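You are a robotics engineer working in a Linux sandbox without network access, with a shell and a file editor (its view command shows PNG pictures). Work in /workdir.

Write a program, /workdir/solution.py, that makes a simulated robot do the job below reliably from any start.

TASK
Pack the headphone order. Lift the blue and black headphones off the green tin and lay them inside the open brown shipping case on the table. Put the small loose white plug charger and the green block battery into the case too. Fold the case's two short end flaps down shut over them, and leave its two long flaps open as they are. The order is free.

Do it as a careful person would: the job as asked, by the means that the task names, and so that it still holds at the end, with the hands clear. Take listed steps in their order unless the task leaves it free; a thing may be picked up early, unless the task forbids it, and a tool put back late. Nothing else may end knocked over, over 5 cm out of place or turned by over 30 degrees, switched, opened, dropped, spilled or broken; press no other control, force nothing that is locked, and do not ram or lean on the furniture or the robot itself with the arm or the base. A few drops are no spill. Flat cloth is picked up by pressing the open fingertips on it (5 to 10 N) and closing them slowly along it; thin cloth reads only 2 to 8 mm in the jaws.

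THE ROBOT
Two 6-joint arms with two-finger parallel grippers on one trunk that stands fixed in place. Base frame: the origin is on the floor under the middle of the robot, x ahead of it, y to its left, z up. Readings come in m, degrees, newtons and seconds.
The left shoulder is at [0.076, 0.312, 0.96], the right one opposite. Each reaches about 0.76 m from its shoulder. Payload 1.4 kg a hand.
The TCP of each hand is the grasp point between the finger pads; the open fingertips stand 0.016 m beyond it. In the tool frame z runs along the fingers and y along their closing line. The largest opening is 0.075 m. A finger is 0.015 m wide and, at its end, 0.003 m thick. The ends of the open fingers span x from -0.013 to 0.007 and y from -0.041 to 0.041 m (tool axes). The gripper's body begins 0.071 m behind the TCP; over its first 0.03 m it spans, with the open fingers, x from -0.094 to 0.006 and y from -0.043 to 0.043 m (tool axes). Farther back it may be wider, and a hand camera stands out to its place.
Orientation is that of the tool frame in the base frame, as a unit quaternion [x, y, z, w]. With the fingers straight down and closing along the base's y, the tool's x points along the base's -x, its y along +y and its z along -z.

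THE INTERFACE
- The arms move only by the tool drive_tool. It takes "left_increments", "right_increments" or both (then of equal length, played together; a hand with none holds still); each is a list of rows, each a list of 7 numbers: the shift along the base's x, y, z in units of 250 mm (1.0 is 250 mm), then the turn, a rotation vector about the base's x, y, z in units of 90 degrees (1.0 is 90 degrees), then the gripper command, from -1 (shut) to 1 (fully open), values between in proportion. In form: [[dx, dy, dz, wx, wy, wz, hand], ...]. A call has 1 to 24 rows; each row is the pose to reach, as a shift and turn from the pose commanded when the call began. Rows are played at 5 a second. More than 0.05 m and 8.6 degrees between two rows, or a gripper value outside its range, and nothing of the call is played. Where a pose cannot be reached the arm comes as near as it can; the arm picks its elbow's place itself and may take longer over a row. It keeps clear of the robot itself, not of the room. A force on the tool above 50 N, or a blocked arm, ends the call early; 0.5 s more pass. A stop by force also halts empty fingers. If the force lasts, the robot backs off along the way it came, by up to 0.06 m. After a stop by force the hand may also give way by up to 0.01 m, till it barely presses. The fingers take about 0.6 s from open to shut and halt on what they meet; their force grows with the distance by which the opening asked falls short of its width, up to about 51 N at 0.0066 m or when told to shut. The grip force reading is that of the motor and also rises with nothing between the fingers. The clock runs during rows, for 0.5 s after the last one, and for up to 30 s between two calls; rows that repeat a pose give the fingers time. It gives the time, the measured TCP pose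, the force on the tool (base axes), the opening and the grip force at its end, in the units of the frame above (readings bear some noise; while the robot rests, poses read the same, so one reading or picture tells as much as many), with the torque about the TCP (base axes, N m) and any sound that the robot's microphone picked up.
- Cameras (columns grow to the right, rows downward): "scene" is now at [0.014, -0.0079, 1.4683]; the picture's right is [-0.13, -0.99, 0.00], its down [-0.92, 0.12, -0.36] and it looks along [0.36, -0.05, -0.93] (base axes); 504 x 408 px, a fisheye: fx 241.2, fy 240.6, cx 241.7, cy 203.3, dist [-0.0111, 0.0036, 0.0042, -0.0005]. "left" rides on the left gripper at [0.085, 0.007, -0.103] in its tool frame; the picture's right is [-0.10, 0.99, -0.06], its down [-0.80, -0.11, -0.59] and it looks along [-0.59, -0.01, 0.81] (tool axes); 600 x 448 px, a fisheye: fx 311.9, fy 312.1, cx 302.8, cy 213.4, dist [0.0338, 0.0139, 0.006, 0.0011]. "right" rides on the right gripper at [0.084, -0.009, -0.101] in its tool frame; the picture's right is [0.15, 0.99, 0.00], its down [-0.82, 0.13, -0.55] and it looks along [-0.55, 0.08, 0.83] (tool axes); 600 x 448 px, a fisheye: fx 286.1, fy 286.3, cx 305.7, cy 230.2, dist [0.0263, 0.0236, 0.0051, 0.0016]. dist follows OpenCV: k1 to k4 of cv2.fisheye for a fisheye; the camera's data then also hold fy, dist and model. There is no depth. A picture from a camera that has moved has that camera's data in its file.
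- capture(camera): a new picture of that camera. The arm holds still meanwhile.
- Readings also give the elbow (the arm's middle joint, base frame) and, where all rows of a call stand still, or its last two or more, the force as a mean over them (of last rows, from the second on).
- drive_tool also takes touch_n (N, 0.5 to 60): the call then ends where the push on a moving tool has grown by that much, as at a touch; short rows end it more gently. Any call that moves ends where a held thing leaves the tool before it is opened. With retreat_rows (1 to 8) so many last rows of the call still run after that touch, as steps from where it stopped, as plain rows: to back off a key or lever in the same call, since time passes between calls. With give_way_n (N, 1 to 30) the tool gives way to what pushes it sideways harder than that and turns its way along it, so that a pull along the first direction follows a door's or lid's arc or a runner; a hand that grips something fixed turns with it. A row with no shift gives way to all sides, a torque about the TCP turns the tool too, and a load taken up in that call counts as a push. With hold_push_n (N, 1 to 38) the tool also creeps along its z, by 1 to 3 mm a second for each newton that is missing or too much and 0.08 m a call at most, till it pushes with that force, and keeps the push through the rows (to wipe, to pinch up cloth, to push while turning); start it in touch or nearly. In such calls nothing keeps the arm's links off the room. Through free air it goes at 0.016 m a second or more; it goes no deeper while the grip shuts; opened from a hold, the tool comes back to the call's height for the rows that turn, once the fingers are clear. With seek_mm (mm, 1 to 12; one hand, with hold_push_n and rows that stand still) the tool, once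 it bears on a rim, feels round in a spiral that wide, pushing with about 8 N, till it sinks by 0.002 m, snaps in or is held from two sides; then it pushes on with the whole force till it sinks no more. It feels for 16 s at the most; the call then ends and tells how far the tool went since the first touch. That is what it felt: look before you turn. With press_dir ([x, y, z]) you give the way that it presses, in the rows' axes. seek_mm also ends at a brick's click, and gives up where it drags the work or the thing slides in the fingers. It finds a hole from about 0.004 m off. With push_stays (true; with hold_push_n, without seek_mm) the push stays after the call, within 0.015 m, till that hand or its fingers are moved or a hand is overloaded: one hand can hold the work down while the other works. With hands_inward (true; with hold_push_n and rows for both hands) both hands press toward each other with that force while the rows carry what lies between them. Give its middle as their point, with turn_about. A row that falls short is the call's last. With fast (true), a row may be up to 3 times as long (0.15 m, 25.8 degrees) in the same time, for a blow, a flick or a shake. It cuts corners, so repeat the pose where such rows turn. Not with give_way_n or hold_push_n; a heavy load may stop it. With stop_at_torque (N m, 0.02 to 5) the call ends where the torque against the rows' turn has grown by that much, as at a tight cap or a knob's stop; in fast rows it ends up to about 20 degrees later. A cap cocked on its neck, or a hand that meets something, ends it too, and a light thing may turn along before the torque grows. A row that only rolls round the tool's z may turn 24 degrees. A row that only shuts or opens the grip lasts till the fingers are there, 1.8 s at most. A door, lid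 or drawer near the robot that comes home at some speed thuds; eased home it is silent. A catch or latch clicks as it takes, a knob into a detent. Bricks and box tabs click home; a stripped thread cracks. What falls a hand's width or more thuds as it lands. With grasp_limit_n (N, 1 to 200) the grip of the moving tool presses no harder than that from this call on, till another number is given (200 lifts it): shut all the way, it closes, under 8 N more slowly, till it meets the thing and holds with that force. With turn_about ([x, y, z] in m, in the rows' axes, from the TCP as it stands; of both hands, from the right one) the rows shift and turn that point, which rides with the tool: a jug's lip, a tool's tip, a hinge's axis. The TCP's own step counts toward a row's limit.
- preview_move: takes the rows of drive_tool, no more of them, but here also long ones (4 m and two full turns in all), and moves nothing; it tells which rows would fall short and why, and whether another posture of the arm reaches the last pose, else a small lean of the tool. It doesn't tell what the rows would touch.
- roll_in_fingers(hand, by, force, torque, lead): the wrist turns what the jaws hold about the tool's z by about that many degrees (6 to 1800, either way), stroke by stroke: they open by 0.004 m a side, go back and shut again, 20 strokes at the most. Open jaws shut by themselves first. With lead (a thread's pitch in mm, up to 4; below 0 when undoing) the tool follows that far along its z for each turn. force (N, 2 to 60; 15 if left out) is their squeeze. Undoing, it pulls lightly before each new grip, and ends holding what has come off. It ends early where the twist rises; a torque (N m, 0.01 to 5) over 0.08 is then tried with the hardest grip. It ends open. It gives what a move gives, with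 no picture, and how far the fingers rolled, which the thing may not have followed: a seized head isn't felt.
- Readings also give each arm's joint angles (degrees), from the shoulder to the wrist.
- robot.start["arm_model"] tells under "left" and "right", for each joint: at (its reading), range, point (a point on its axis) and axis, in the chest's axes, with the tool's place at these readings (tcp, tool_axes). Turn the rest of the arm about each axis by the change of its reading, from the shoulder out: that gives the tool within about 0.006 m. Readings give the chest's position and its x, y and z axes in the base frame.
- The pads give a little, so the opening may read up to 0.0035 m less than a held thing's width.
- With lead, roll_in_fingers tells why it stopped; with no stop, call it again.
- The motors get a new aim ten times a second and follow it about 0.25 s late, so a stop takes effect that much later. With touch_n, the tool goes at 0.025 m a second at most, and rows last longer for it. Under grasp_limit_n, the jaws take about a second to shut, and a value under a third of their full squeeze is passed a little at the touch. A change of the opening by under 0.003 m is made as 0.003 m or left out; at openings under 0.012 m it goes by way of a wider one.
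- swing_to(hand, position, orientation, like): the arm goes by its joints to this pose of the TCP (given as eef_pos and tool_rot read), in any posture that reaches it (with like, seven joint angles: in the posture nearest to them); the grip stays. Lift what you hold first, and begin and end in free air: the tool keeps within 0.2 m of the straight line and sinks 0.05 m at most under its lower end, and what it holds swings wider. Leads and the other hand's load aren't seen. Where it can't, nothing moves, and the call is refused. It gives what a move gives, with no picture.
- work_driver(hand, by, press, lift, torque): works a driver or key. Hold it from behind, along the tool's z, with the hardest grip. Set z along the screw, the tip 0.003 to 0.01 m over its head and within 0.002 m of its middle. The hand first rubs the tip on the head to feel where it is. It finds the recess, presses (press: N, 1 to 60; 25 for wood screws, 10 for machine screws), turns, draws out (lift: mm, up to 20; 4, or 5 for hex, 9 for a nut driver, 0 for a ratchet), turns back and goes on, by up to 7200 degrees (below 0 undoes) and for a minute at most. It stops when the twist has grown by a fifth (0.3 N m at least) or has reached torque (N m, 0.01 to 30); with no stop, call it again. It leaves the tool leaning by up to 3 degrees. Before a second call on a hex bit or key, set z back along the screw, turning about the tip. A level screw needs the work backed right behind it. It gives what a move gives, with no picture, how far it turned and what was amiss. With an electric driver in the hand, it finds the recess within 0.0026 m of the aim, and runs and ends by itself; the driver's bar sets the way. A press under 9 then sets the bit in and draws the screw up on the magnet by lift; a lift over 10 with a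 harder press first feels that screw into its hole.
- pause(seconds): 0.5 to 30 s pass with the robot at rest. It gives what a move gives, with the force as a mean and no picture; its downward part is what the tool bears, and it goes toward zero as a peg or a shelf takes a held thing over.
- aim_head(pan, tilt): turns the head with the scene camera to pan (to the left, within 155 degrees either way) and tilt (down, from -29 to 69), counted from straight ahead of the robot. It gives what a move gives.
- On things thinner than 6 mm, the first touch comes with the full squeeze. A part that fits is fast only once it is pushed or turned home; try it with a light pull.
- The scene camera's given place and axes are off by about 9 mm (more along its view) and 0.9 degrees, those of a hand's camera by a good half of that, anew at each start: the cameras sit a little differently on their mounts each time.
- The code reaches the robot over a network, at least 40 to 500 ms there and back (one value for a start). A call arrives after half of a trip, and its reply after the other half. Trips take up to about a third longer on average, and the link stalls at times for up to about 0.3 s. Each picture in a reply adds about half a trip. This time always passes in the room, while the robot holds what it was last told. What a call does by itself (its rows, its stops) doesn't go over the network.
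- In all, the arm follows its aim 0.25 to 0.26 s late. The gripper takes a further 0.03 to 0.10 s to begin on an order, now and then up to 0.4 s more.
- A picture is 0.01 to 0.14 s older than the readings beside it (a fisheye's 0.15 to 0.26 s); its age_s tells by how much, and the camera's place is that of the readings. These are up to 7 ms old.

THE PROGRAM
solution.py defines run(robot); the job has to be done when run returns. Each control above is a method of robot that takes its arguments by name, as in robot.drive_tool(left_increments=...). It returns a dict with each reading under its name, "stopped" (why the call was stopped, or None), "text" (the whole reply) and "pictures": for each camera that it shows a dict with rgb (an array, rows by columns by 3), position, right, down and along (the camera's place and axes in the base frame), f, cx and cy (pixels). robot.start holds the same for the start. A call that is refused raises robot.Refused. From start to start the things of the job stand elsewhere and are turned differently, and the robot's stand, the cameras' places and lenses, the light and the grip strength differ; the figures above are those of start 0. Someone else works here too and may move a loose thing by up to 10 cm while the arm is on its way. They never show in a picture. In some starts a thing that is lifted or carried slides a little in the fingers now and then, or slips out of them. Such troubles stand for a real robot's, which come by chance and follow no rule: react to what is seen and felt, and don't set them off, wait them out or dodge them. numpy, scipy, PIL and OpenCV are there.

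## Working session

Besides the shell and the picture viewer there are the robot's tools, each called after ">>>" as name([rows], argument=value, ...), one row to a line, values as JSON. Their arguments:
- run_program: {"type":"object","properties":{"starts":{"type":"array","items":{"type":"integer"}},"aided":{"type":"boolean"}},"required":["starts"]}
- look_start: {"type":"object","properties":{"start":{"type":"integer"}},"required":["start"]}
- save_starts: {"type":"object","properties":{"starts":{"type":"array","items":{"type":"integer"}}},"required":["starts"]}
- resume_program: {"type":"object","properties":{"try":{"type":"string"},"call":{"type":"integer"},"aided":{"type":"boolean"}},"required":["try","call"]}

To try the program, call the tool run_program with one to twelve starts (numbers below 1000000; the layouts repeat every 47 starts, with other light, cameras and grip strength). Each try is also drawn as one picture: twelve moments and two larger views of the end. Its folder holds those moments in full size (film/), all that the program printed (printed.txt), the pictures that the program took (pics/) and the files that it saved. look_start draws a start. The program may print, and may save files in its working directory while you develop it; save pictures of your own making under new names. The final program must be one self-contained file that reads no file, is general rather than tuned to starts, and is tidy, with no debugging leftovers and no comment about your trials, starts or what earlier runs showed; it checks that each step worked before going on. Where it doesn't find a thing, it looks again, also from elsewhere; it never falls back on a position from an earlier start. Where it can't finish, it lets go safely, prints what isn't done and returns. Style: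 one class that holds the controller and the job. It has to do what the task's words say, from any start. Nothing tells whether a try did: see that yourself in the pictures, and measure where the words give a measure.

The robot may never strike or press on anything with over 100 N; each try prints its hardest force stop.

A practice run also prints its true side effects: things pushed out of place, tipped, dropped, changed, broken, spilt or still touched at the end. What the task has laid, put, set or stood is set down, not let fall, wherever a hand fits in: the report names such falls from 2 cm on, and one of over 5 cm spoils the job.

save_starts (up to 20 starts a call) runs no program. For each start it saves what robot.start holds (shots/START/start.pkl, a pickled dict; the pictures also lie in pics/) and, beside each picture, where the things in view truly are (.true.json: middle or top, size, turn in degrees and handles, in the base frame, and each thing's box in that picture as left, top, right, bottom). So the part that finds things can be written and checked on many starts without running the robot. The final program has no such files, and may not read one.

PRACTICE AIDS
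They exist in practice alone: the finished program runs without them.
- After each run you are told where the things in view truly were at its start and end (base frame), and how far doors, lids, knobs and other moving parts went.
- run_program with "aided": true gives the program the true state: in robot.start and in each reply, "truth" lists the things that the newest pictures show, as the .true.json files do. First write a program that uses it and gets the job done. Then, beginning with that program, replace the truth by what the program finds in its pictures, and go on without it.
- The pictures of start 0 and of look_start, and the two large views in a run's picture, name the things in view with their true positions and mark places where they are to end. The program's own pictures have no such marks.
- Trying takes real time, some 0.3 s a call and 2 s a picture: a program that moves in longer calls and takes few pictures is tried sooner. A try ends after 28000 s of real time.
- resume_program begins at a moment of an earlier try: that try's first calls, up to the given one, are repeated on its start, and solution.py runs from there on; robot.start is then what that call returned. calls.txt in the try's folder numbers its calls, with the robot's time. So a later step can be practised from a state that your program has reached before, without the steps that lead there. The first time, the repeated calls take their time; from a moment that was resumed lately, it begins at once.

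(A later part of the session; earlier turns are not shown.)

```bash
cd /workdir && cat src/k_control.py
```

```text
# ---------------------------------------------------------------- the robot and the job
PARK = {"left": np.radians([75, -35, 85, 82, 0, 0]), "right": np.radians([-75, -35, 85, 82, 0, 0])}
HEAD_POSES = [(0, 52), (15, 55), (-15, 55), (0, 62), (0, 45), (30, 52), (-30, 52)]
FAST, STEADY, SLOW, CREEP = 0.04, 0.022, 0.009, 0.004
GRIP_FORCE = {"battery": 30, "charger": 30, "headphones": 45}


class Setback(Exception):
    """A step did not go as planned."""


class Packer:
    def __init__(self, robot):
        self.robot, self.state = robot, robot.start
        self.rng = np.random.default_rng(0)
        self.aim = {hand: self.read_joints(hand) for hand in HANDS}
        self.trim = {hand: np.zeros(6) for hand in HANDS}
        self.grip = dict.fromkeys(HANDS, FULL_OPENING)
        self.calibration = {"scene": np.zeros(6), "left": np.zeros(15), "right": np.zeros(15)}
        self.casts = {camera: [colour_cast(p["rgb"])] for camera, p in robot.start["pictures"].items()}
        self.mounts = {hand: self.mount_of(hand, read_picture(robot.start["pictures"][hand])) for hand in HANDS}
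        self.head_poses = iter(HEAD_POSES)
        self.case = self.home = self.table = self.held = None
        self.things, self.last_places, self.located = {}, {}, set()
        self.views, self.tin, self.doubted = [], [], []

    # ------------------------------------------------------------ moving
    def read_pose(self, hand):
        return np.array(self.state[hand + "_eef_pos"]), Rotation.from_quat(self.state[hand + "_tool_rot"]).as_matrix()

    def opening(self, hand):
        return self.state[hand + "_opening"]

    def load(self, hand):
        return self.held.load if self.held and self.held.hand == hand else None

    def base(self, hand):
        return TURRET[hand] + self.calibration[hand][6:9]

    def read_joints(self, hand):
        return inverse(TURRET[hand], *self.read_pose(hand))[0]

    def posture(self, hand):
        return self.read_joints(hand) + self.calibration[hand][:6]

    def play(self, hand, joints, **options):
        """Drives the tool through the poses of some joint readings, one to a row."""
        for first in range(0, len(joints), 24):
            q = np.vstack([self.aim[hand], joints[first:first + 24]])
            p, R, _ = forward(TURRET[hand], q)
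            grip = np.full(len(q), 2 * self.grip[hand] / FULL_OPENING - 1)
            rows = np.c_[(p - p[0]) / 0.25, rotvec(R @ R[0].T) / (np.pi / 2), grip][1:]
            try:
                self.state = self.robot.drive_tool(**{hand + "_increments": rows.tolist()}, **options)
            except self.robot.Refused as refusal:
                raise Setback(f"a move of the {hand} arm was refused: {refusal}") from None
            self.aim[hand] = q[-1]
            if self.state["stopped"] or "out of reach" in self.state["text"] or norm(self.read_pose(hand)[0] - p[-1]) > 0.05:
                self.aim[hand], self.trim[hand] = self.read_joints(hand), np.zeros(6)
                raise Setback(self.state["stopped"] or f"the {hand} arm fell short")

    def follow(self, hand, postures, speed):
        """Moves through true postures, by at most speed metres a row."""
        goals = np.asarray(postures) - self.calibration[hand][:6] + self.trim[hand]
        corners = np.vstack([self.aim[hand], goals.clip(JOINT_LOW - JOINT_RESERVE, JOINT_HIGH + JOINT_RESERVE)])
        q = np.vstack([joint_steps(a, b, 0.001) for a, b in zip(corners, corners[1:])])
        p, R, _ = forward(TURRET[hand], q)
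        turns = np.maximum(norm(rotvec(R[1:] @ np.swapaxes(R[:-1], 1, 2))), 0.7 * np.abs(np.diff(q, axis=0)).max(1))
        rows = np.r_[0, np.cumsum(np.maximum(norm(np.diff(p, axis=0)) / speed, turns / min(5 * speed, 0.13)))]
        marks = np.linspace(0, rows[-1], int(rows[-1]) + 2)[1:]
        self.play(hand, q[np.minimum(np.searchsorted(rows, marks), len(q) - 1)])

    def settle(self, hand, posture):
        """Takes up what the soft joints have left of the way to a posture."""
        for _ in range(2):
            if norm(np.subtract(*forward(TURRET[hand], [posture, self.posture(hand)])[0])) < 0.003:
                break
            self.trim[hand] = np.clip(self.trim[hand] + 0.7 * (posture - self.posture(hand)), -0.04, 0.04)
            self.follow(hand, [posture], SLOW)

    def set_grip(self, hand, opening, force=30):
        self.grip[hand] = min(opening, FULL_OPENING)
        self.play(hand, [self.aim[hand]] * 3, grasp_limit_n=force)

    def obstacles(self, case, without=None):
        """Boxes round the trunk, the rack and the things to be packed, as they lie with the case at some place."""
        things = [carried(thing, self.case, case) for name, thing in self.things.items() if name != without]
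        return TRUNK + keep_out(self.table) + [box for thing in things for box in thing.boxes]

    def room(self, over_table):
        return self.obstacles(self.case) + self.tin + case_boxes(self.case) + [table_box(self.case.table + over_table)]

    def travel(self, hand, goal):
        """Moves through free air, high over the table."""
        load, self.trim[hand] = self.load(hand), np.zeros(6)
        for margin in (0.035, 0.02) if load is None else (0.06, 0.035, 0.02):
            way = plan_path(self.base(hand), self.posture(hand), goal, self.opening(hand), self.room(0.06), load, margin)
            if way is not None:
                return self.follow(hand, way[1:], FAST if load is None else STEADY)
        raise Setback(f"there is no free way for the {hand} arm")

    def way_out(self, hand, posture):
        inside = within(self.case, forward(self.base(hand), posture)[0])
        height = self.case.rim + 0.03 if inside else self.case.table + 0.10
        return withdraw(self.base(hand), posture, self.opening(hand), self.room(0), self.load(hand), height)

    def back_off(self, hand):
        if clearance(self.base(hand), self.posture(hand), self.opening(hand), self.room(0.06), self.load(hand)) < 0.025:
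            self.follow(hand, self.way_out(hand, self.posture(hand)), SLOW)

    def approach(self, hand, posture, distance):
        """Comes to rest at a distance before a posture in a tight place; gives the rest of the way."""
        way = self.way_out(hand, posture)
        places = forward(self.base(hand), way)[0]
        stop = np.argmin(np.abs(norm(places - places[0]) - distance))
        self.travel(hand, way[-1])
        self.confirm_case()
        self.follow(hand, way[stop:][::-1], SLOW)
        self.settle(hand, way[stop])
        return way[stop::-1]

    def park(self, hand):
        if np.abs(self.posture(hand) - PARK[hand]).max() > 0.2:
            self.back_off(hand)
            self.travel(hand, PARK[hand])

    def use(self, hand, opening):
        """Gets a hand ready in free air, with the other arm out of its way."""
        self.park(HANDS[hand == "left"])
        self.back_off(hand)
        if self.grip[hand] != opening:
            self.set_grip(hand, opening, 15)

    def rise(self, hand):
        """Lifts a hand straight up, tilting it as far as its reach asks for, and parks it."""
        p, R = self.read_pose(hand)
        tilts = turn(np.outer(np.linspace(0, 1.3, 100), heading(self.posture(hand)[0] - np.pi / 2))) @ R
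        way = []
        for height in np.arange(p[2] + 0.015, 1.15, 0.015):
            q, room = inverse(TURRET[hand], np.r_[p[:2], height], tilts)
            way.append(q[np.argmax(np.minimum(room, 0))])
        self.follow(hand, way + [PARK[hand]], STEADY)

    # ------------------------------------------------------------ seeing
    def mount_of(self, hand, view):
        p, R = self.read_pose(hand)
        return Rec(lens=view.lens, p=(view.p - p) @ R, R=R.T @ view.R)

    def photograph(self, camera):
        self.state = self.robot.pause(seconds=0.5)
        view = read_picture(self.robot.capture(camera=camera)["pictures"][camera])
        self.casts[camera].append(colour_cast(view.rgb))
        casts = np.array(self.casts[camera])
        warmth = casts[:, 0] - casts[:, 2]
        develop(view, np.median(casts[warmth < warmth.min() + 0.12], 0))
        view.camera, view.slack = camera, np.zeros(6)
        if camera == "scene":
            view.read, view.free = Rec(p=view.p, R=view.R), free_sight(view.lens)
        else:
            view.read, view.free = self.mounts[camera], self.past_fingers(camera, self.opening(camera))
            view.q = self.read_joints(camera)
        return place_view(view, self.calibration)

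    def past_fingers(self, hand, opening):
        mount = shifted(self.mounts[hand], self.calibration[hand][9:])
        return free_sight(mount.lens, mount, opening, 10)

    def viewpoint(self, hand, target, distance, extent=0.0, past=(), unlike=()):
        """The best posture for a picture round a target, from about a distance, past some boxes and unlike some views."""
        base, mount = self.base(hand), self.mounts[hand]
        q = self.rng.uniform(*np.radians([[-35, -35, 33, -20, -45, -110], [35, 80, 150, 82, 45, 110]]), (30000, 6))
        q[:, 0] += np.arctan2(*(target - base)[1::-1])
        p, R, _ = forward(base, q)
        eye, axes = p + R @ mount.p, R @ mount.R
        aimed = (unit(target - eye) * (axes @ unit([0, -0.22, 1]))).sum(1) > np.cos(0.36)
        near = norm((p - base)[:, :2]) < max(norm((target - base)[:2]) + 0.03, 0.4)
        index = np.flatnonzero(aimed & near & (p[:, 1] * np.sign(base[1]) > -0.2))
        index = index[clearance(base, q[index], FULL_OPENING, self.room(0.06)) > 0.04]
        if not len(index):
            return Rec(cost=np.inf)
        q, eye, axes, points = q[index], eye[index, None], axes[index], target + SPACE * extent
        seen = sample(self.past_fingers(hand, FULL_OPENING), to_pixels(mount.lens, (points - eye) @ axes))
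        ray = target - eye[:, 0]
        cost = 10 * np.abs(norm(ray) - distance) + 2.5 * unit(ray)[:, 2] - 5 * (seen * ~hidden(eye, points, past)).mean(1)
        cost += np.any(extent) * norm((q - self.posture(hand)) * JOINT_LEVER)
        for view in unlike:
            cost += 1.5 * np.exp(-(norm(unit(ray) - unit(target - view.p)) / 0.35) ** 2)
        return Rec(hand=hand, posture=q[cost.argmin()], cost=cost.min())

    def look_from(self, viewpoint):
        if viewpoint.cost == np.inf:
            raise Setback("no camera can be aimed there")
        self.use(viewpoint.hand, FULL_OPENING)
        self.travel(viewpoint.hand, viewpoint.posture)
        return self.photograph(viewpoint.hand)

    def first_sight(self):
        """A head picture that shows the case, and the case in it."""
        for pan, tilt in self.head_poses:
            self.state = self.robot.aim_head(pan=pan, tilt=tilt)
            scene = self.photograph("scene")
            case, quality = search_case(scene)
            if quality > 0.72:
                return scene, case
        raise Setback("the case is not to be seen")

    def survey(self):
        """Finds the case and the table, and calibrates the arms and cameras on them."""
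        if self.case is None:
            for hand in HANDS:
                self.rise(hand)
        self.calibration = {camera: 0 * x for camera, x in self.calibration.items()}
        scene, case = self.first_sight()
        self.case = case_at_height(case, scene.p, 0.85)
        self.table = find_table([scene], self.case)
        scene.match = match_case(scene, case, 3)
        views, tips = [scene], {}
        for hand in HANDS:
            for distance in (0.55, 0.42, 0.35):
                view = self.look_from(self.viewpoint(hand, self.case.foot + 0.06 * UP, distance, unlike=views[-1:]))
                pictures = [v.rgb for v in views + [view] if v.camera == hand]
                tips[hand] = view.read, find_fingertips(view.read, pictures + [self.robot.start["pictures"][hand]["rgb"]])
                cases = [case_at_height(case, scene.p, z) for z in (0.70, 0.76, 0.82)] if len(views) == 1 else [self.case]
                options = [(place_by_case(view, c, 0.03, 0.07), c) for c in cases]
                best, self.case = max(options, key=lambda o: agreement(match_case(*o, 3)) - norm(o[0].p - view.p))
                view.match = match_case(best, self.case, 3)
                views.append(view)
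                self.case, self.calibration = adjust(views, [], tips, self.case, self.calibration)
                self.case = scan_flaps(views, self.case, -15)
                self.table = find_table([scene], self.case)
                for seen in views:
                    seen.match = match_case(seen, self.case, 3)
        prints = [table_print(view, self.case) for view in views]
        links = [(a, b, *match_print(a, b, prints[i], prints[k]))
                 for i, a in enumerate(views) for k, b in enumerate(views[:i])]
        for _ in range(2):
            self.case, self.calibration = adjust(views, links, tips, self.case, self.calibration)
        if np.mean([agreement(match_case(view, self.case, 3)) for view in views]) < 0.55:
            self.case = case_at_height(case, scene.p, 0.85)
            raise Setback("the cameras do not agree on the case")
        self.table, self.home = find_table(views, self.case), self.case.v[:4]
        self.views = [classify(view, self.case) for view in views]

    def refit_case(self, scene):
        freedom = [0.05, 0.05, 0, 0.2, 0, 0, 0, 0, 0.2, 0, 0.2, 0]
        fits = [fit_case([scene], self.case, freedom, reaches) for reaches in ((8, 5, 3, 3), (30, 20, 14, 8, 8, 5, 3, 3))]
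        return max(fits, key=lambda fit: fit[1])

    def confirm_case(self):
        """Makes sure, past the arm, that nobody has moved the case."""
        scene = self.photograph("scene")
        case, quality = self.refit_case(scene)
        if remoteness(case.v[:4] - self.case.v[:4]) > 0.015 and quality > agreement(match_case(scene, self.case, 3)) + 0.12:
            raise Setback("the case has been moved")

    def check_case(self, touched=False):
        """Brings the case's place and its flaps' angles up to date, with both arms out of the picture."""
        for hand in HANDS:
            self.park(hand)
        scene = self.photograph("scene")
        case, quality = self.refit_case(scene)
        if quality < 0.7:
            case, quality = max((case, quality), search_case(scene, self.case), key=lambda fit: fit[1])
        if quality < 0.45:
            raise Setback("the case is not to be seen")
        if not touched and remoteness(case.v[:4] - self.case.v[:4]) > 0.015:
            self.home = self.home + case.v[:4] - self.case.v[:4]
        self.move_case(scan_flaps([scene], case))
        self.views = [classify(scene, self.case)]

    def move_case(self, case):
        self.things = {name: carried(thing, self.case, case) for name, thing in self.things.items()}
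        self.last_places.update({name: thing.middle for name, thing in self.things.items()})
        self.case = case

    def look_closely(self, name, target):
        """Adds a close picture of a place to the views."""
        unlike = [view for view in self.views[-3:] if norm(view.p - target) < CLOSE]
        options = [self.viewpoint(hand, target, 0.22 + 2 * EXTENT[name][0], EXTENT[name] + [0.025, 0.025, 0],
                                  case_boxes(self.case), unlike) for hand in HANDS]
        view = self.look_from(min(options, key=lambda option: option.cost))
        self.views = self.views[-13:] + [classify(view, self.case)]

    def locate(self, name):
        """Looks for a thing, first where it was last, till close pictures show it well enough."""
        tried = []
        for looks in range(14):
            thing = find_thing(name, self.views, self.case, self.table)
            inside = thing.quality > 0 and within(self.case, thing.middle)
            wanted = SURE - 0.01 * looks + (0 if inside else 0.18 * 0.6 ** looks)
            if thing.quality > wanted and thing.close >= (1 if inside else 2):
                self.things[name], self.last_places[name] = thing, thing.middle
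                self.located.add(name)
                if name == "headphones" and thing.v[2] > self.case.table + 0.03:
                    self.tin = [tin_box(thing)]
                return thing
            if not looks and name in self.last_places and thing.quality < SURE + 0.1:
                tried.append(self.last_places[name])
            elif thing.quality > SURE or thing.quality > FAIR and looks % (2 if thing.close < 2 else 4) == 0:
                tried.append(thing.middle)
            else:
                near = self.last_places.get(name, self.case.foot)
                tried.append(least_seen(self.views, self.case, self.table, near, tried))
            self.look_closely(name, tried[-1])
        raise Setback(f"the {name} cannot be found")
```

```bash
cd /workdir && cat src/h_find.py src/d_shapes.py
```

```text
# ---------------------------------------------------------------- finding the things
# Length, width and height of a block of size 1 on each of its faces, the usual one first.
BLOCKS = {"battery": np.array([[0.0255, 0.0165, 0.043], [0.043, 0.0255, 0.0165], [0.043, 0.0165, 0.0255]]),
          "charger": np.array([[0.043, 0.035, 0.0245], [0.043, 0.0245, 0.035], [0.035, 0.0245, 0.043]])}
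EXTENT = {"battery": np.array([0.02, 0.02, 0.02]), "charger": np.array([0.025, 0.025, 0.012]),
          "headphones": np.array([0.07, 0.07, 0.03])}
SPACE = np.vstack([CORNERS, CORNERS / 2])
BLUE, BLACK, GREEN, LIME = range(4)
SURE, FAIR = 0.55, 0.35
CLOSE = 0.47


def in_sight(view, case):
    """1 where a picture shows what lies on the table or in the case, unhidden by the hand or by cardboard."""
    cols, rows = view.lens.size
    pixels = np.dstack(np.meshgrid(np.arange(1.5, cols, 4), np.arange(1.5, rows, 4)))
    covered = hidden(view.p, on_level(view, pixels, case.table + 0.04), case_boxes(case) + TRUNK[:1])
    return view.free * cv2.resize(1 - cv2.dilate(covered.astype(np.float32), disc(1)), (int(cols), int(rows)))


def classify(view, case):
    """A view as colour classes, tones (brightness, tint, paleness, busyness) and grain (the edges' doubled directions).

    Lime is a green that is yellower than that of the print on the table.
    """
    light = cv2.GaussianBlur(np.log(view.grey), (0, 0), 0.8)
    share = np.exp(light - np.percentile(light[view.free > 0], 80))
    blue = ramp(view.blue, 0.15, 0.3) * ramp(view.blue - view.red, 0.25, 0.45)
    green = ramp(view.red, -0.05, -0.15) * ramp(view.blue, -0.04, -0.11)
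    black = ramp(share, 0.45, 0.3) * ramp(view.red, -0.25, -0.12) * (1 - blue)
    pale = ramp(share, 0.25, 0.45) * ramp(np.abs(view.red - view.blue), 0.3, 0.2) * (1 - green)
    hue = np.divide(*(cv2.GaussianBlur(green * part, (0, 0), 2) - 1e-6 for part in (view.blue, view.red)))
    printed = np.clip(np.percentile(np.r_[hue[green * view.free > 0.9], 0.5], 40), 0.42, 0.6)
    down, right = np.gradient(cv2.GaussianBlur(light, (0, 0), 0.8))
    grain = np.dstack([right ** 2 - down ** 2, 2 * right * down]) / (right ** 2 + down ** 2 + 1e-4)[..., None]
    return Rec(lens=view.lens, p=view.p, R=view.R, red=view.red, sight=in_sight(view, case),
               grain=cv2.GaussianBlur(grain, (0, 0), 1),
               classes=np.float32(np.dstack([blue, black, green, green * ramp(hue - printed, 0.03, 0.17)])),
               tones=np.float32(np.dstack([light, cv2.GaussianBlur(view.red - view.blue, (0, 0), 1.5), pale,
                                           cv2.GaussianBlur(np.hypot(*np.gradient(light)), (0, 0), 1.5)])))


def shown(view, place, extent):
    """The share of a space round a place that a view shows."""
    return sample(view.sight, project(view, place + SPACE * extent)).mean()


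def headphone_patches():
    """Points on the headphones, their outward areas and their colours."""
    patches, toe = [], yaw_matrix(CUP_TOE)
    for angle in np.arange(14) * np.pi / 7:
        ring = np.array([np.cos(angle), 0, np.sin(angle)])
        for side, colour in ((1, BLUE), (-1, BLACK)):
            axis = np.array([0, side, 0])
            for radius, offset, facing, area in ((1, 0.2, 0, 9e-5), (0.97, 0.6, 0.3, 9e-5),
                                                 (0.85, 0.9, 1.1, 11e-5), (0.5, 1, np.pi / 2, 14e-5)):
                patches.append((CUP + toe @ (CUP_HALF * (radius * ring + offset * axis)),
                                area * toe @ (np.cos(facing) * ring + np.sin(facing) * axis), colour))
    for k, (a, b) in enumerate(zip(BAND, BAND[1:])):
        outward, (thick, high) = np.cross(UP, unit(b - a)), (0.005, 0.016) if k < 2 else (0.011, 0.026)
        for part in (1 / 6, 1 / 2, 5 / 6):
            for way, offset, width in ((UP, high * UP, thick), *((s * outward, s * thick * outward + z * high * UP, high / 2)
                                                                for s in (1, -1) for z in (0.5, -0.5))):
                patches.append((a + part * (b - a) + offset / 2, way * width * norm(b - a) / 3,
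                                BLUE if k + part < 2.7 else BLACK))
    points, areas, colours = map(np.array, zip(*patches))
    return np.vstack([points, points * MIRROR]), np.vstack([areas, areas * MIRROR]), np.r_[colours, colours]


def block_patches(size, colour):
    face = np.array([[1, y, z] for y in np.linspace(-0.8, 0.8, 5) for z in np.linspace(-0.8, 0.8, 5)])
    points = np.vstack([np.roll(sign * face, k, 1) for k in range(3) for sign in (1, -1)][:5])
    return (points + UP) * size / 2, np.trunc(points) * size.prod() / size / len(face), np.full(len(points), colour)


def placed(u, points):
    """Points of a shape turned and sized by each sample (x, y, level, yaw, size), not yet shifted."""
    return points @ np.swapaxes(turn(u[:, 3:4] * UP), 1, 2) * u[:, 4, None, None]


def cover(views, patches, u):
    """For each sample of a shape's pose, its area that has the right colour and its area in sight, in all views."""
    points, areas = placed(u, patches[0]) + u[:, None, :3], placed(u, patches[1]) * u[:, 4, None, None]
    right = seen = 0
    for view in views:
        ray, pixels = view.p - points, project(view, points)
        weight = np.maximum(np.einsum("ijk,ijk->ij", areas, ray), 0) * sample(view.sight, pixels)
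        weight *= (norm(view.p - u[:, :3]) ** -3 * view.lens.f[0] ** 2)[:, None]
        right += (weight * sample(view.classes, pixels)[:, np.arange(points.shape[1]), patches[2]]).sum(1)
        seen += weight.sum(1)
    return right, seen


def best_pose(misfit, limits, count=1200):
    """The sample (x, y, level, yaw, size) of least misfit within limits, and that misfit."""
    return evolve(misfit, np.random.default_rng(0).uniform(*limits, (count, 5)), *limits, 8, count // 8)


def fit_patches(views, patches, limits, count=1200):
    """The pose of a coloured shape that suits the views best, and the share of it that has the right colour."""
    def misfit(u):
        right, seen = cover(views, patches, u)
        return 0.45 * seen - right

    best = best_pose(misfit, limits, count)[0]
    right, seen = cover(views, patches, best[None])
    return best, right[0] / (seen[0] + 20)


def fit_headphones(views, limits, on_tin):
    """The headphones by their blue and black, and by whether the green of their tin shows within them."""
    points, areas, colours = headphone_patches()
    lift = on_tin * 2 * TIN_HALF[2]
    u, quality = fit_patches(views, (points + lift * UP, areas, colours), limits, 2400)
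    within_ring = level_grid(u, 0.03, u[2] + lift, 0.004)
    green = [sample(ramp(view.red, -0.05, -0.13) * view.sight, project(view, within_ring)).mean() for view in views]
    quality -= 0.3 * abs(on_tin - ramp(max(green), 0.2, 0.4))
    return make_headphones(u + [0, 0, lift * u[4], 0, 0]), u, quality


def fit_battery(views, limits, size, on_print):
    """The battery by its green, which must not go on round it."""
    patches = block_patches(size, GREEN)
    u, quality = fit_patches(views, patches, limits)
    right, seen = cover(views, patches, np.array([u, u * [1, 1, 1, 1, 1.8] - [0, 0, 0.4 * size[2], 0, 0]]))
    quality -= 0.7 * (right[1] - right[0]) / (seen[1] - seen[0] + 20)
    quality *= 1 - 0.6 * on_print * (1 - cover(views, block_patches(size, LIME), u[None])[0][0] / (right[0] + 1))
    return make_block("battery", np.r_[u[:4], u[4] * size]), u, quality


def tones_at(view, points):
    pixels = project(view, points)
    light, tint, pale, busy = np.moveaxis(sample(view.tones, pixels), -1, 0)
    return Rec(light=light, tint=tint, pale=pale, busy=np.tanh(busy / 0.04), seen=sample(view.sight, pixels))


def edge_along(view, points, direction):
    """How clearly a view shows an edge through each row of points, along a direction."""
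    pixels, tangent, _ = edge_frames(view, points, direction)
    (x, y), (even, odd) = np.moveaxis(tangent, -1, 0), np.moveaxis(sample(view.grain, pixels), -1, 0)
    return ((even * (y * y - x * x) - odd * 2 * x * y) * sample(view.sight, pixels)).mean(-1)


def charger_likeness(view, size, u):
    """For each sample of a pose, how much a view shows a plain, pale block with its shadow, prongs and socket.

    The arrays run over the samples, the block's four sides and some points along each side.
    """
    def blend(values, weights):
        return (values * weights).sum(1) / (weights.sum(1) + 0.5)

    origin, scale = u[:, None, None, :3], u[:, 4, None, None, None]
    outward = heading(u[:, 3:4] + np.arange(4) * np.pi / 2)[:, :, None]
    to_side, rise = outward * scale * size[[0, 1, 0, 1], None, None] / 2, scale * size[2] * UP
    sideways, to_corner = np.roll(outward, -1, 1), np.roll(to_side, -1, 1)
    foot = origin + to_side + to_corner * np.linspace(-0.68, 0.68, 5)[:, None]
    facing = (unit(view.p - foot) * outward)[:, :, 2].sum(2)
    outline, shows = foot + rise * (facing <= 0)[..., None, None], ramp(facing, 0.1, 0.5)
    uprights = origin + 0.95 * (to_side + to_corner) + rise * np.c_[[0.3, 0.5, 0.7]]
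    stands_out = (facing * np.roll(facing, -1, 1) < 0) * np.maximum(shows, np.roll(shows, -1, 1))
    edges = (np.sort(edge_along(view, outline - 0.001 * outward, sideways)) @ [0.18, 0.2, 0.08, 0.07]
             + 0.3 * blend(edge_along(view, foot + rise - 0.0015 * outward, sideways), shows)
             + 0.17 * blend(edge_along(view, uprights, UP), stands_out))

    core, inner = (tones_at(view, foot + rise - inset * outward) for inset in (0.009, 0.0045))
    rind, near, around, far = (tones_at(view, outline + gap * outward) for gap in (-0.004, 0.002, 0.004, 0.009))
    warmer = np.tanh((np.minimum(rind.tint, core.tint + 0.005) - around.tint) / 0.015) * np.maximum(around.pale, 0.5)
    tinted = np.where(around.tint - core.tint > 0.15, 1.0, warmer) * around.seen
    shadow = np.tanh((far.light - near.light) / 0.08) * far.seen
    uneven = np.minimum(np.abs(core.light - inner.light) / 0.12, 1) + core.busy
    faces = (0.23 * tinted + 0.37 * shadow - 0.13 * uneven - 0.18 * (2 - core.pale - rind.pale)) * core.seen

    end, spread = (origin + to_side + rise / 2)[:, :1], sideways[:, :1] * np.reshape([-1, 1, -2, 2], (4, 1, 1))
    pins = end + 0.0095 * spread + outward[:, :1] * np.c_[[0.006, 0.009, 0.012, 0.015]]
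    prongs, back = tones_at(view, pins), tones_at(view, (foot + rise / 2)[:, 2])
    busy = (prongs.busy * prongs.seen).mean(2)
    socket = np.tanh(2 * np.maximum(back.light[:, ::4].min(1) - back.light[:, 2], 0)) * back.seen[:, 2] * shows[:, 2]
    return (edges + faces.mean((1, 2)) + 0.25 * edge_along(view, pins[:, :2], outward[:, :1]).min(1)
            + 0.16 * (busy[:, :2].min(1) - busy[:, 2:].mean(1)) + 0.22 * socket)


def fit_charger(views, limits, size):
    u, misfit = best_pose(lambda x: -np.mean([charger_likeness(view, size, x) for view in views], 0), limits)
    return make_block("charger", np.r_[u[:4], u[4] * size]), u, -misfit


def fit_thing(name, views, case, stance, guess, freedom):
    """A thing in one of its stances, within some freedom of a guess of (x, y, level, yaw, size)."""
    limits, outside = np.array([guess - freedom, guess + freedom]), not within(case, guess[:3])
    if name == "headphones":
        thing, u, quality = fit_headphones(views, limits, outside and stance == 0)
    elif name == "battery":
        thing, u, quality = fit_battery(views, limits, BLOCKS[name][stance], outside)
    else:
        thing, u, quality = fit_charger(views, limits, BLOCKS[name][stance])
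    shares = np.array([shown(view, thing.middle, EXTENT[name]) for view in views])
    close = sum(norm(view.p - thing.middle) < CLOSE and share > 0.6 for view, share in zip(views, shares))
    return Rec(**vars(thing), u=u, stance=stance, quality=quality * (0.6 + 0.4 * shares.max()), close=close)


def ring_kernel(radius, width):
    """Weights along a ring, and the directions to its middle."""
    offsets = np.mgrid[-20:21, -20:21]
    distance = np.hypot(*offsets) + 1e-9
    weights = np.exp(-((distance - radius) / width) ** 2)
    return weights / weights.sum(), -offsets / distance


def inward_rise(image, seen, radius, noise):
    """For each point of an image, how steadily the values rise toward it across a ring of some radius."""
    slope, (ring, directions) = np.array(np.gradient(image)), ring_kernel(radius, 2.5)
    slope *= seen / (np.hypot(*slope) + noise)
    return sum(cv2.filter2D(part, -1, ring * direction) for part, direction in zip(slope, directions))


def thing_cue(name, view, pixels, step):
    """How much the pixels of a level grid look like a thing's middle."""
    blue, _, green, lime = cv2.split(sample(view.classes * view.sight[..., None], pixels))
    if name == "headphones":
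        return cv2.filter2D(blue, -1, ring_kernel(0.078 / step, 0.02 / step)[0])
    if name == "battery":
        return cv2.GaussianBlur(0.25 * green + 0.75 * lime, (0, 0), 0.006 / step)
    light, tint, pale, _ = cv2.split(sample(view.tones, pixels))
    seen, unprinted = sample(view.sight, pixels), cv2.blur(cv2.morphologyEx(light, cv2.MORPH_CLOSE, disc(1)), (3, 3))
    outline = inward_rise(light, seen, 0.02 / step, 0.02) - 0.5 * inward_rise(unprinted, seen, 0.031 / step, 0.01)
    rough = cv2.GaussianBlur(np.tanh(np.hypot(*np.gradient(light)) / 0.06), (0, 0), 0.005 / step)
    plain = cv2.erode(pale * seen, disc(1)) + 1e-4
    near, wide = (cv2.GaussianBlur(tint * plain, (0, 0), s) / cv2.GaussianBlur(plain, (0, 0), s)
                  for s in (0.007 / step, 0.025 / step))
    return (0.08 + outline + 0.25 * np.tanh((near - wide) / 0.012) - 0.3 * rough) * cv2.erode(pale, disc(0.007 / step))


def sharpness(view, grid, pixels):
    """How well a view shows each point of a level grid."""
    return sample(view.sight, pixels) * np.clip(0.35 * (view.p - grid)[..., 2] / norm(view.p - grid) ** 2, 0, 1) ** 2


def work_area(table, grid):
    return (over_table(table, grid) > -0.01) & ((grid - table.corner) @ table.axes[:, 0] < 0.5)


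def likely_places(name, views, case, table):
    """The places in the work area that look most like a thing."""
    step, height, count = (0.006, 0.08, 2) if name == "headphones" else (0.002, 0.023, 5)
    grid = level_grid(case.foot, 0.6, case.table + height, step)
    total, seen = 0, 0.3
    for view in views:
        pixels = project(view, grid)
        weight = sharpness(view, grid, pixels)
        total, seen = total + weight * thing_cue(name, view, pixels, step), seen + weight
    score = total / seen * work_area(table, grid)
    peak = (score == ndimage.maximum_filter(score, 25)) & (score > max(0.3 * score.max(), 0.004))
    return grid[peak][np.argsort(-score[peak])[:count]]


def find_thing(name, views, case, table):
    """The best fit of a thing anywhere in the work area, to the two newest views of its place."""
    def fit(place, stance):
        seen = [view for view in views if shown(view, place, EXTENT[name]) > 0.6]
        seen = sorted(seen, key=lambda view: norm(view.p - place) < CLOSE - 0.02)[-2:]
        seen = seen or [max(views, key=lambda view: shown(view, place, EXTENT[name]))]
        reach, level = 0.05 if name == "headphones" else 0.015, case.table + FLOOR * within(case, place)
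        return fit_thing(name, seen, case, stance, np.r_[place[:2], level, 0, 1.05], [reach, reach, 0.002, 3.5, 0.17])

    found = sorted((fit(place, 0) for place in likely_places(name, views, case, table)), key=lambda t: -t.quality)
    found += [fit(thing.middle, stance) for thing in found[:2] for stance in (1, 2)[:1 + (name in BLOCKS)]]
    return max(found, key=lambda thing: thing.quality - 0.08 * bool(thing.stance), default=Rec(quality=0, close=0))


def least_seen(views, case, table, near, tried):
    """The part of the work area that the views show worst, rather near a place and not among those tried."""
    grid = level_grid(case.foot, 0.6, case.table + 0.02, 0.01)
    wanting = work_area(table, grid) * np.exp(-(norm(grid - near) / 0.4) ** 2)
    for view in views:
        wanting *= 1 - 0.8 * sharpness(view, grid, project(view, grid))
    for place in tried:
        wanting *= ramp(norm((grid - place)[..., :2]), 0.05, 0.15)
    return grid.reshape(-1, 3)[cv2.GaussianBlur(wanting, (0, 0), 3).argmax()]


# ---------------------------------------------------------------- the things to be packed
# Headphones of size 1 lying on a level: x points to the band, z is the height over the level.
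CUP, CUP_HALF, CUP_TOE = np.array([-0.046, 0.0585, 0.034]), np.array([0.037, 0.015, 0.0335]), 0.05
BAND = np.array([[-0.008, 0.069, 0.028], [0.014, 0.069, 0.024], [0.036, 0.062, 0.021],
                 [0.055, 0.048, 0.018], [0.069, 0.027, 0.015], [0.075, 0.0, 0.014]])
TIN_HALF = np.array([0.066, 0.066, 0.0252])
MIRROR = np.array([1, -1, 1])
PRONGS = np.array([0.0095, 0.0115, 0.002])


def make_headphones(v):
    """Headphones from (x, y, level, yaw, size), with their boxes, balls and places to grip."""
    foot, yaw, size, axes = np.array(v[:3]), v[3], v[4], yaw_matrix(v[3])
    thing = Rec(name="headphones", v=np.array(v), middle=foot + UP * 0.03 * size, radius=0.09 * size,
                boxes=[], grips=[])
    ring = heading(np.arange(8) * np.pi / 4)[:, [0, 2, 1]] * (CUP_HALF - CUP_HALF[1])
    half = np.vstack([np.c_[CUP + ring, np.full(8, CUP_HALF[1])], np.c_[BAND, np.linspace(0.008, 0.013, 6)]])
    balls = np.vstack([half, half[:-1] * [1, -1, 1, 1]]) * size
    thing.balls = np.c_[foot + balls[:, :3] @ axes.T, balls[:, 3]]
    for side in (1, -1):
        cup, band = (foot + size * (part * [1, side, 1]) @ axes.T for part in (CUP, BAND[[0, 2, 4]]))
        thing.boxes.append((cup, yaw_matrix(yaw + side * CUP_TOE), size * CUP_HALF * [0.92, 1, 0.95]))
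        for a, b in zip(band, band[1:]):
            along = yaw_matrix(np.arctan2(b[1] - a[1], b[0] - a[0]))
            thing.boxes.append(((a + b) / 2, along, (norm(b - a) / 2, 0.005, 0.012)))
        thing.grips.append(Rec(point=cup + size * (0.004 * axes[:, 0] + 0.002 * UP), width=0.031 * size,
                               across=yaw + side * CUP_TOE + np.pi / 2, slide=0.010, rise=0.010, cost=0))
    thing.boxes.append((foot + size * axes @ BAND[-1], axes, size * np.array([0.007, 0.027, 0.014])))
    return thing


def make_block(name, v):
    """The battery, or the charger with its prongs ahead, from (x, y, level, yaw, length, width, height)."""
    axes, half = yaw_matrix(v[3]), np.array(v[4:7]) / 2
    middle, point = (np.array(v[:3]) + UP * height for height in (half[2], max(0.021, 1.2 * half[2])))
    boxes, balls = [(middle, axes, half)], CORNERS * (half - 0.004)
    grips = [Rec(point=point, width=v[4 + k], across=v[3] + k * np.pi / 2, slide=0.2 * half[1 - k], rise=0.005, cost=0)
             for k in (0, 1)]
    if name == "charger":
        prongs, diagonal = np.array([half[0] + PRONGS[0], 0, 0]), np.arctan2(half[1], half[0])
        boxes.append((middle + axes @ prongs, axes, PRONGS))
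        balls = np.vstack([balls, prongs + CORNERS[4::2] * (PRONGS - 0.002)])
        grips[:1] = [Rec(point=point, width=1.9 * norm(half[:2]), across=v[3] + side * diagonal, slide=0.003,
                         rise=0.005, cost=6) for side in (1, -1)]
    return Rec(name=name, v=np.array(v), middle=middle, radius=norm(half), boxes=boxes, grips=grips,
               balls=np.c_[middle + balls @ axes.T, np.full(len(balls), 0.004)])


def make_thing(name, v):
    return make_headphones(v) if name == "headphones" else make_block(name, v)


def carried(thing, case, moved):
    """A thing as it lies after the case has been moved."""
    if not within(case, thing.middle):
        return thing
    foot = moved.foot + moved.axes @ case.axes.T @ (thing.v[:3] - case.foot)
    return make_thing(thing.name, np.r_[foot, thing.v[3] + moved.yaw - case.yaw, thing.v[4:]])


def tin_box(headphones):
    half = TIN_HALF * headphones.v[4]
    return headphones.v[:3] - UP * half[2], yaw_matrix(headphones.v[3]), half
```

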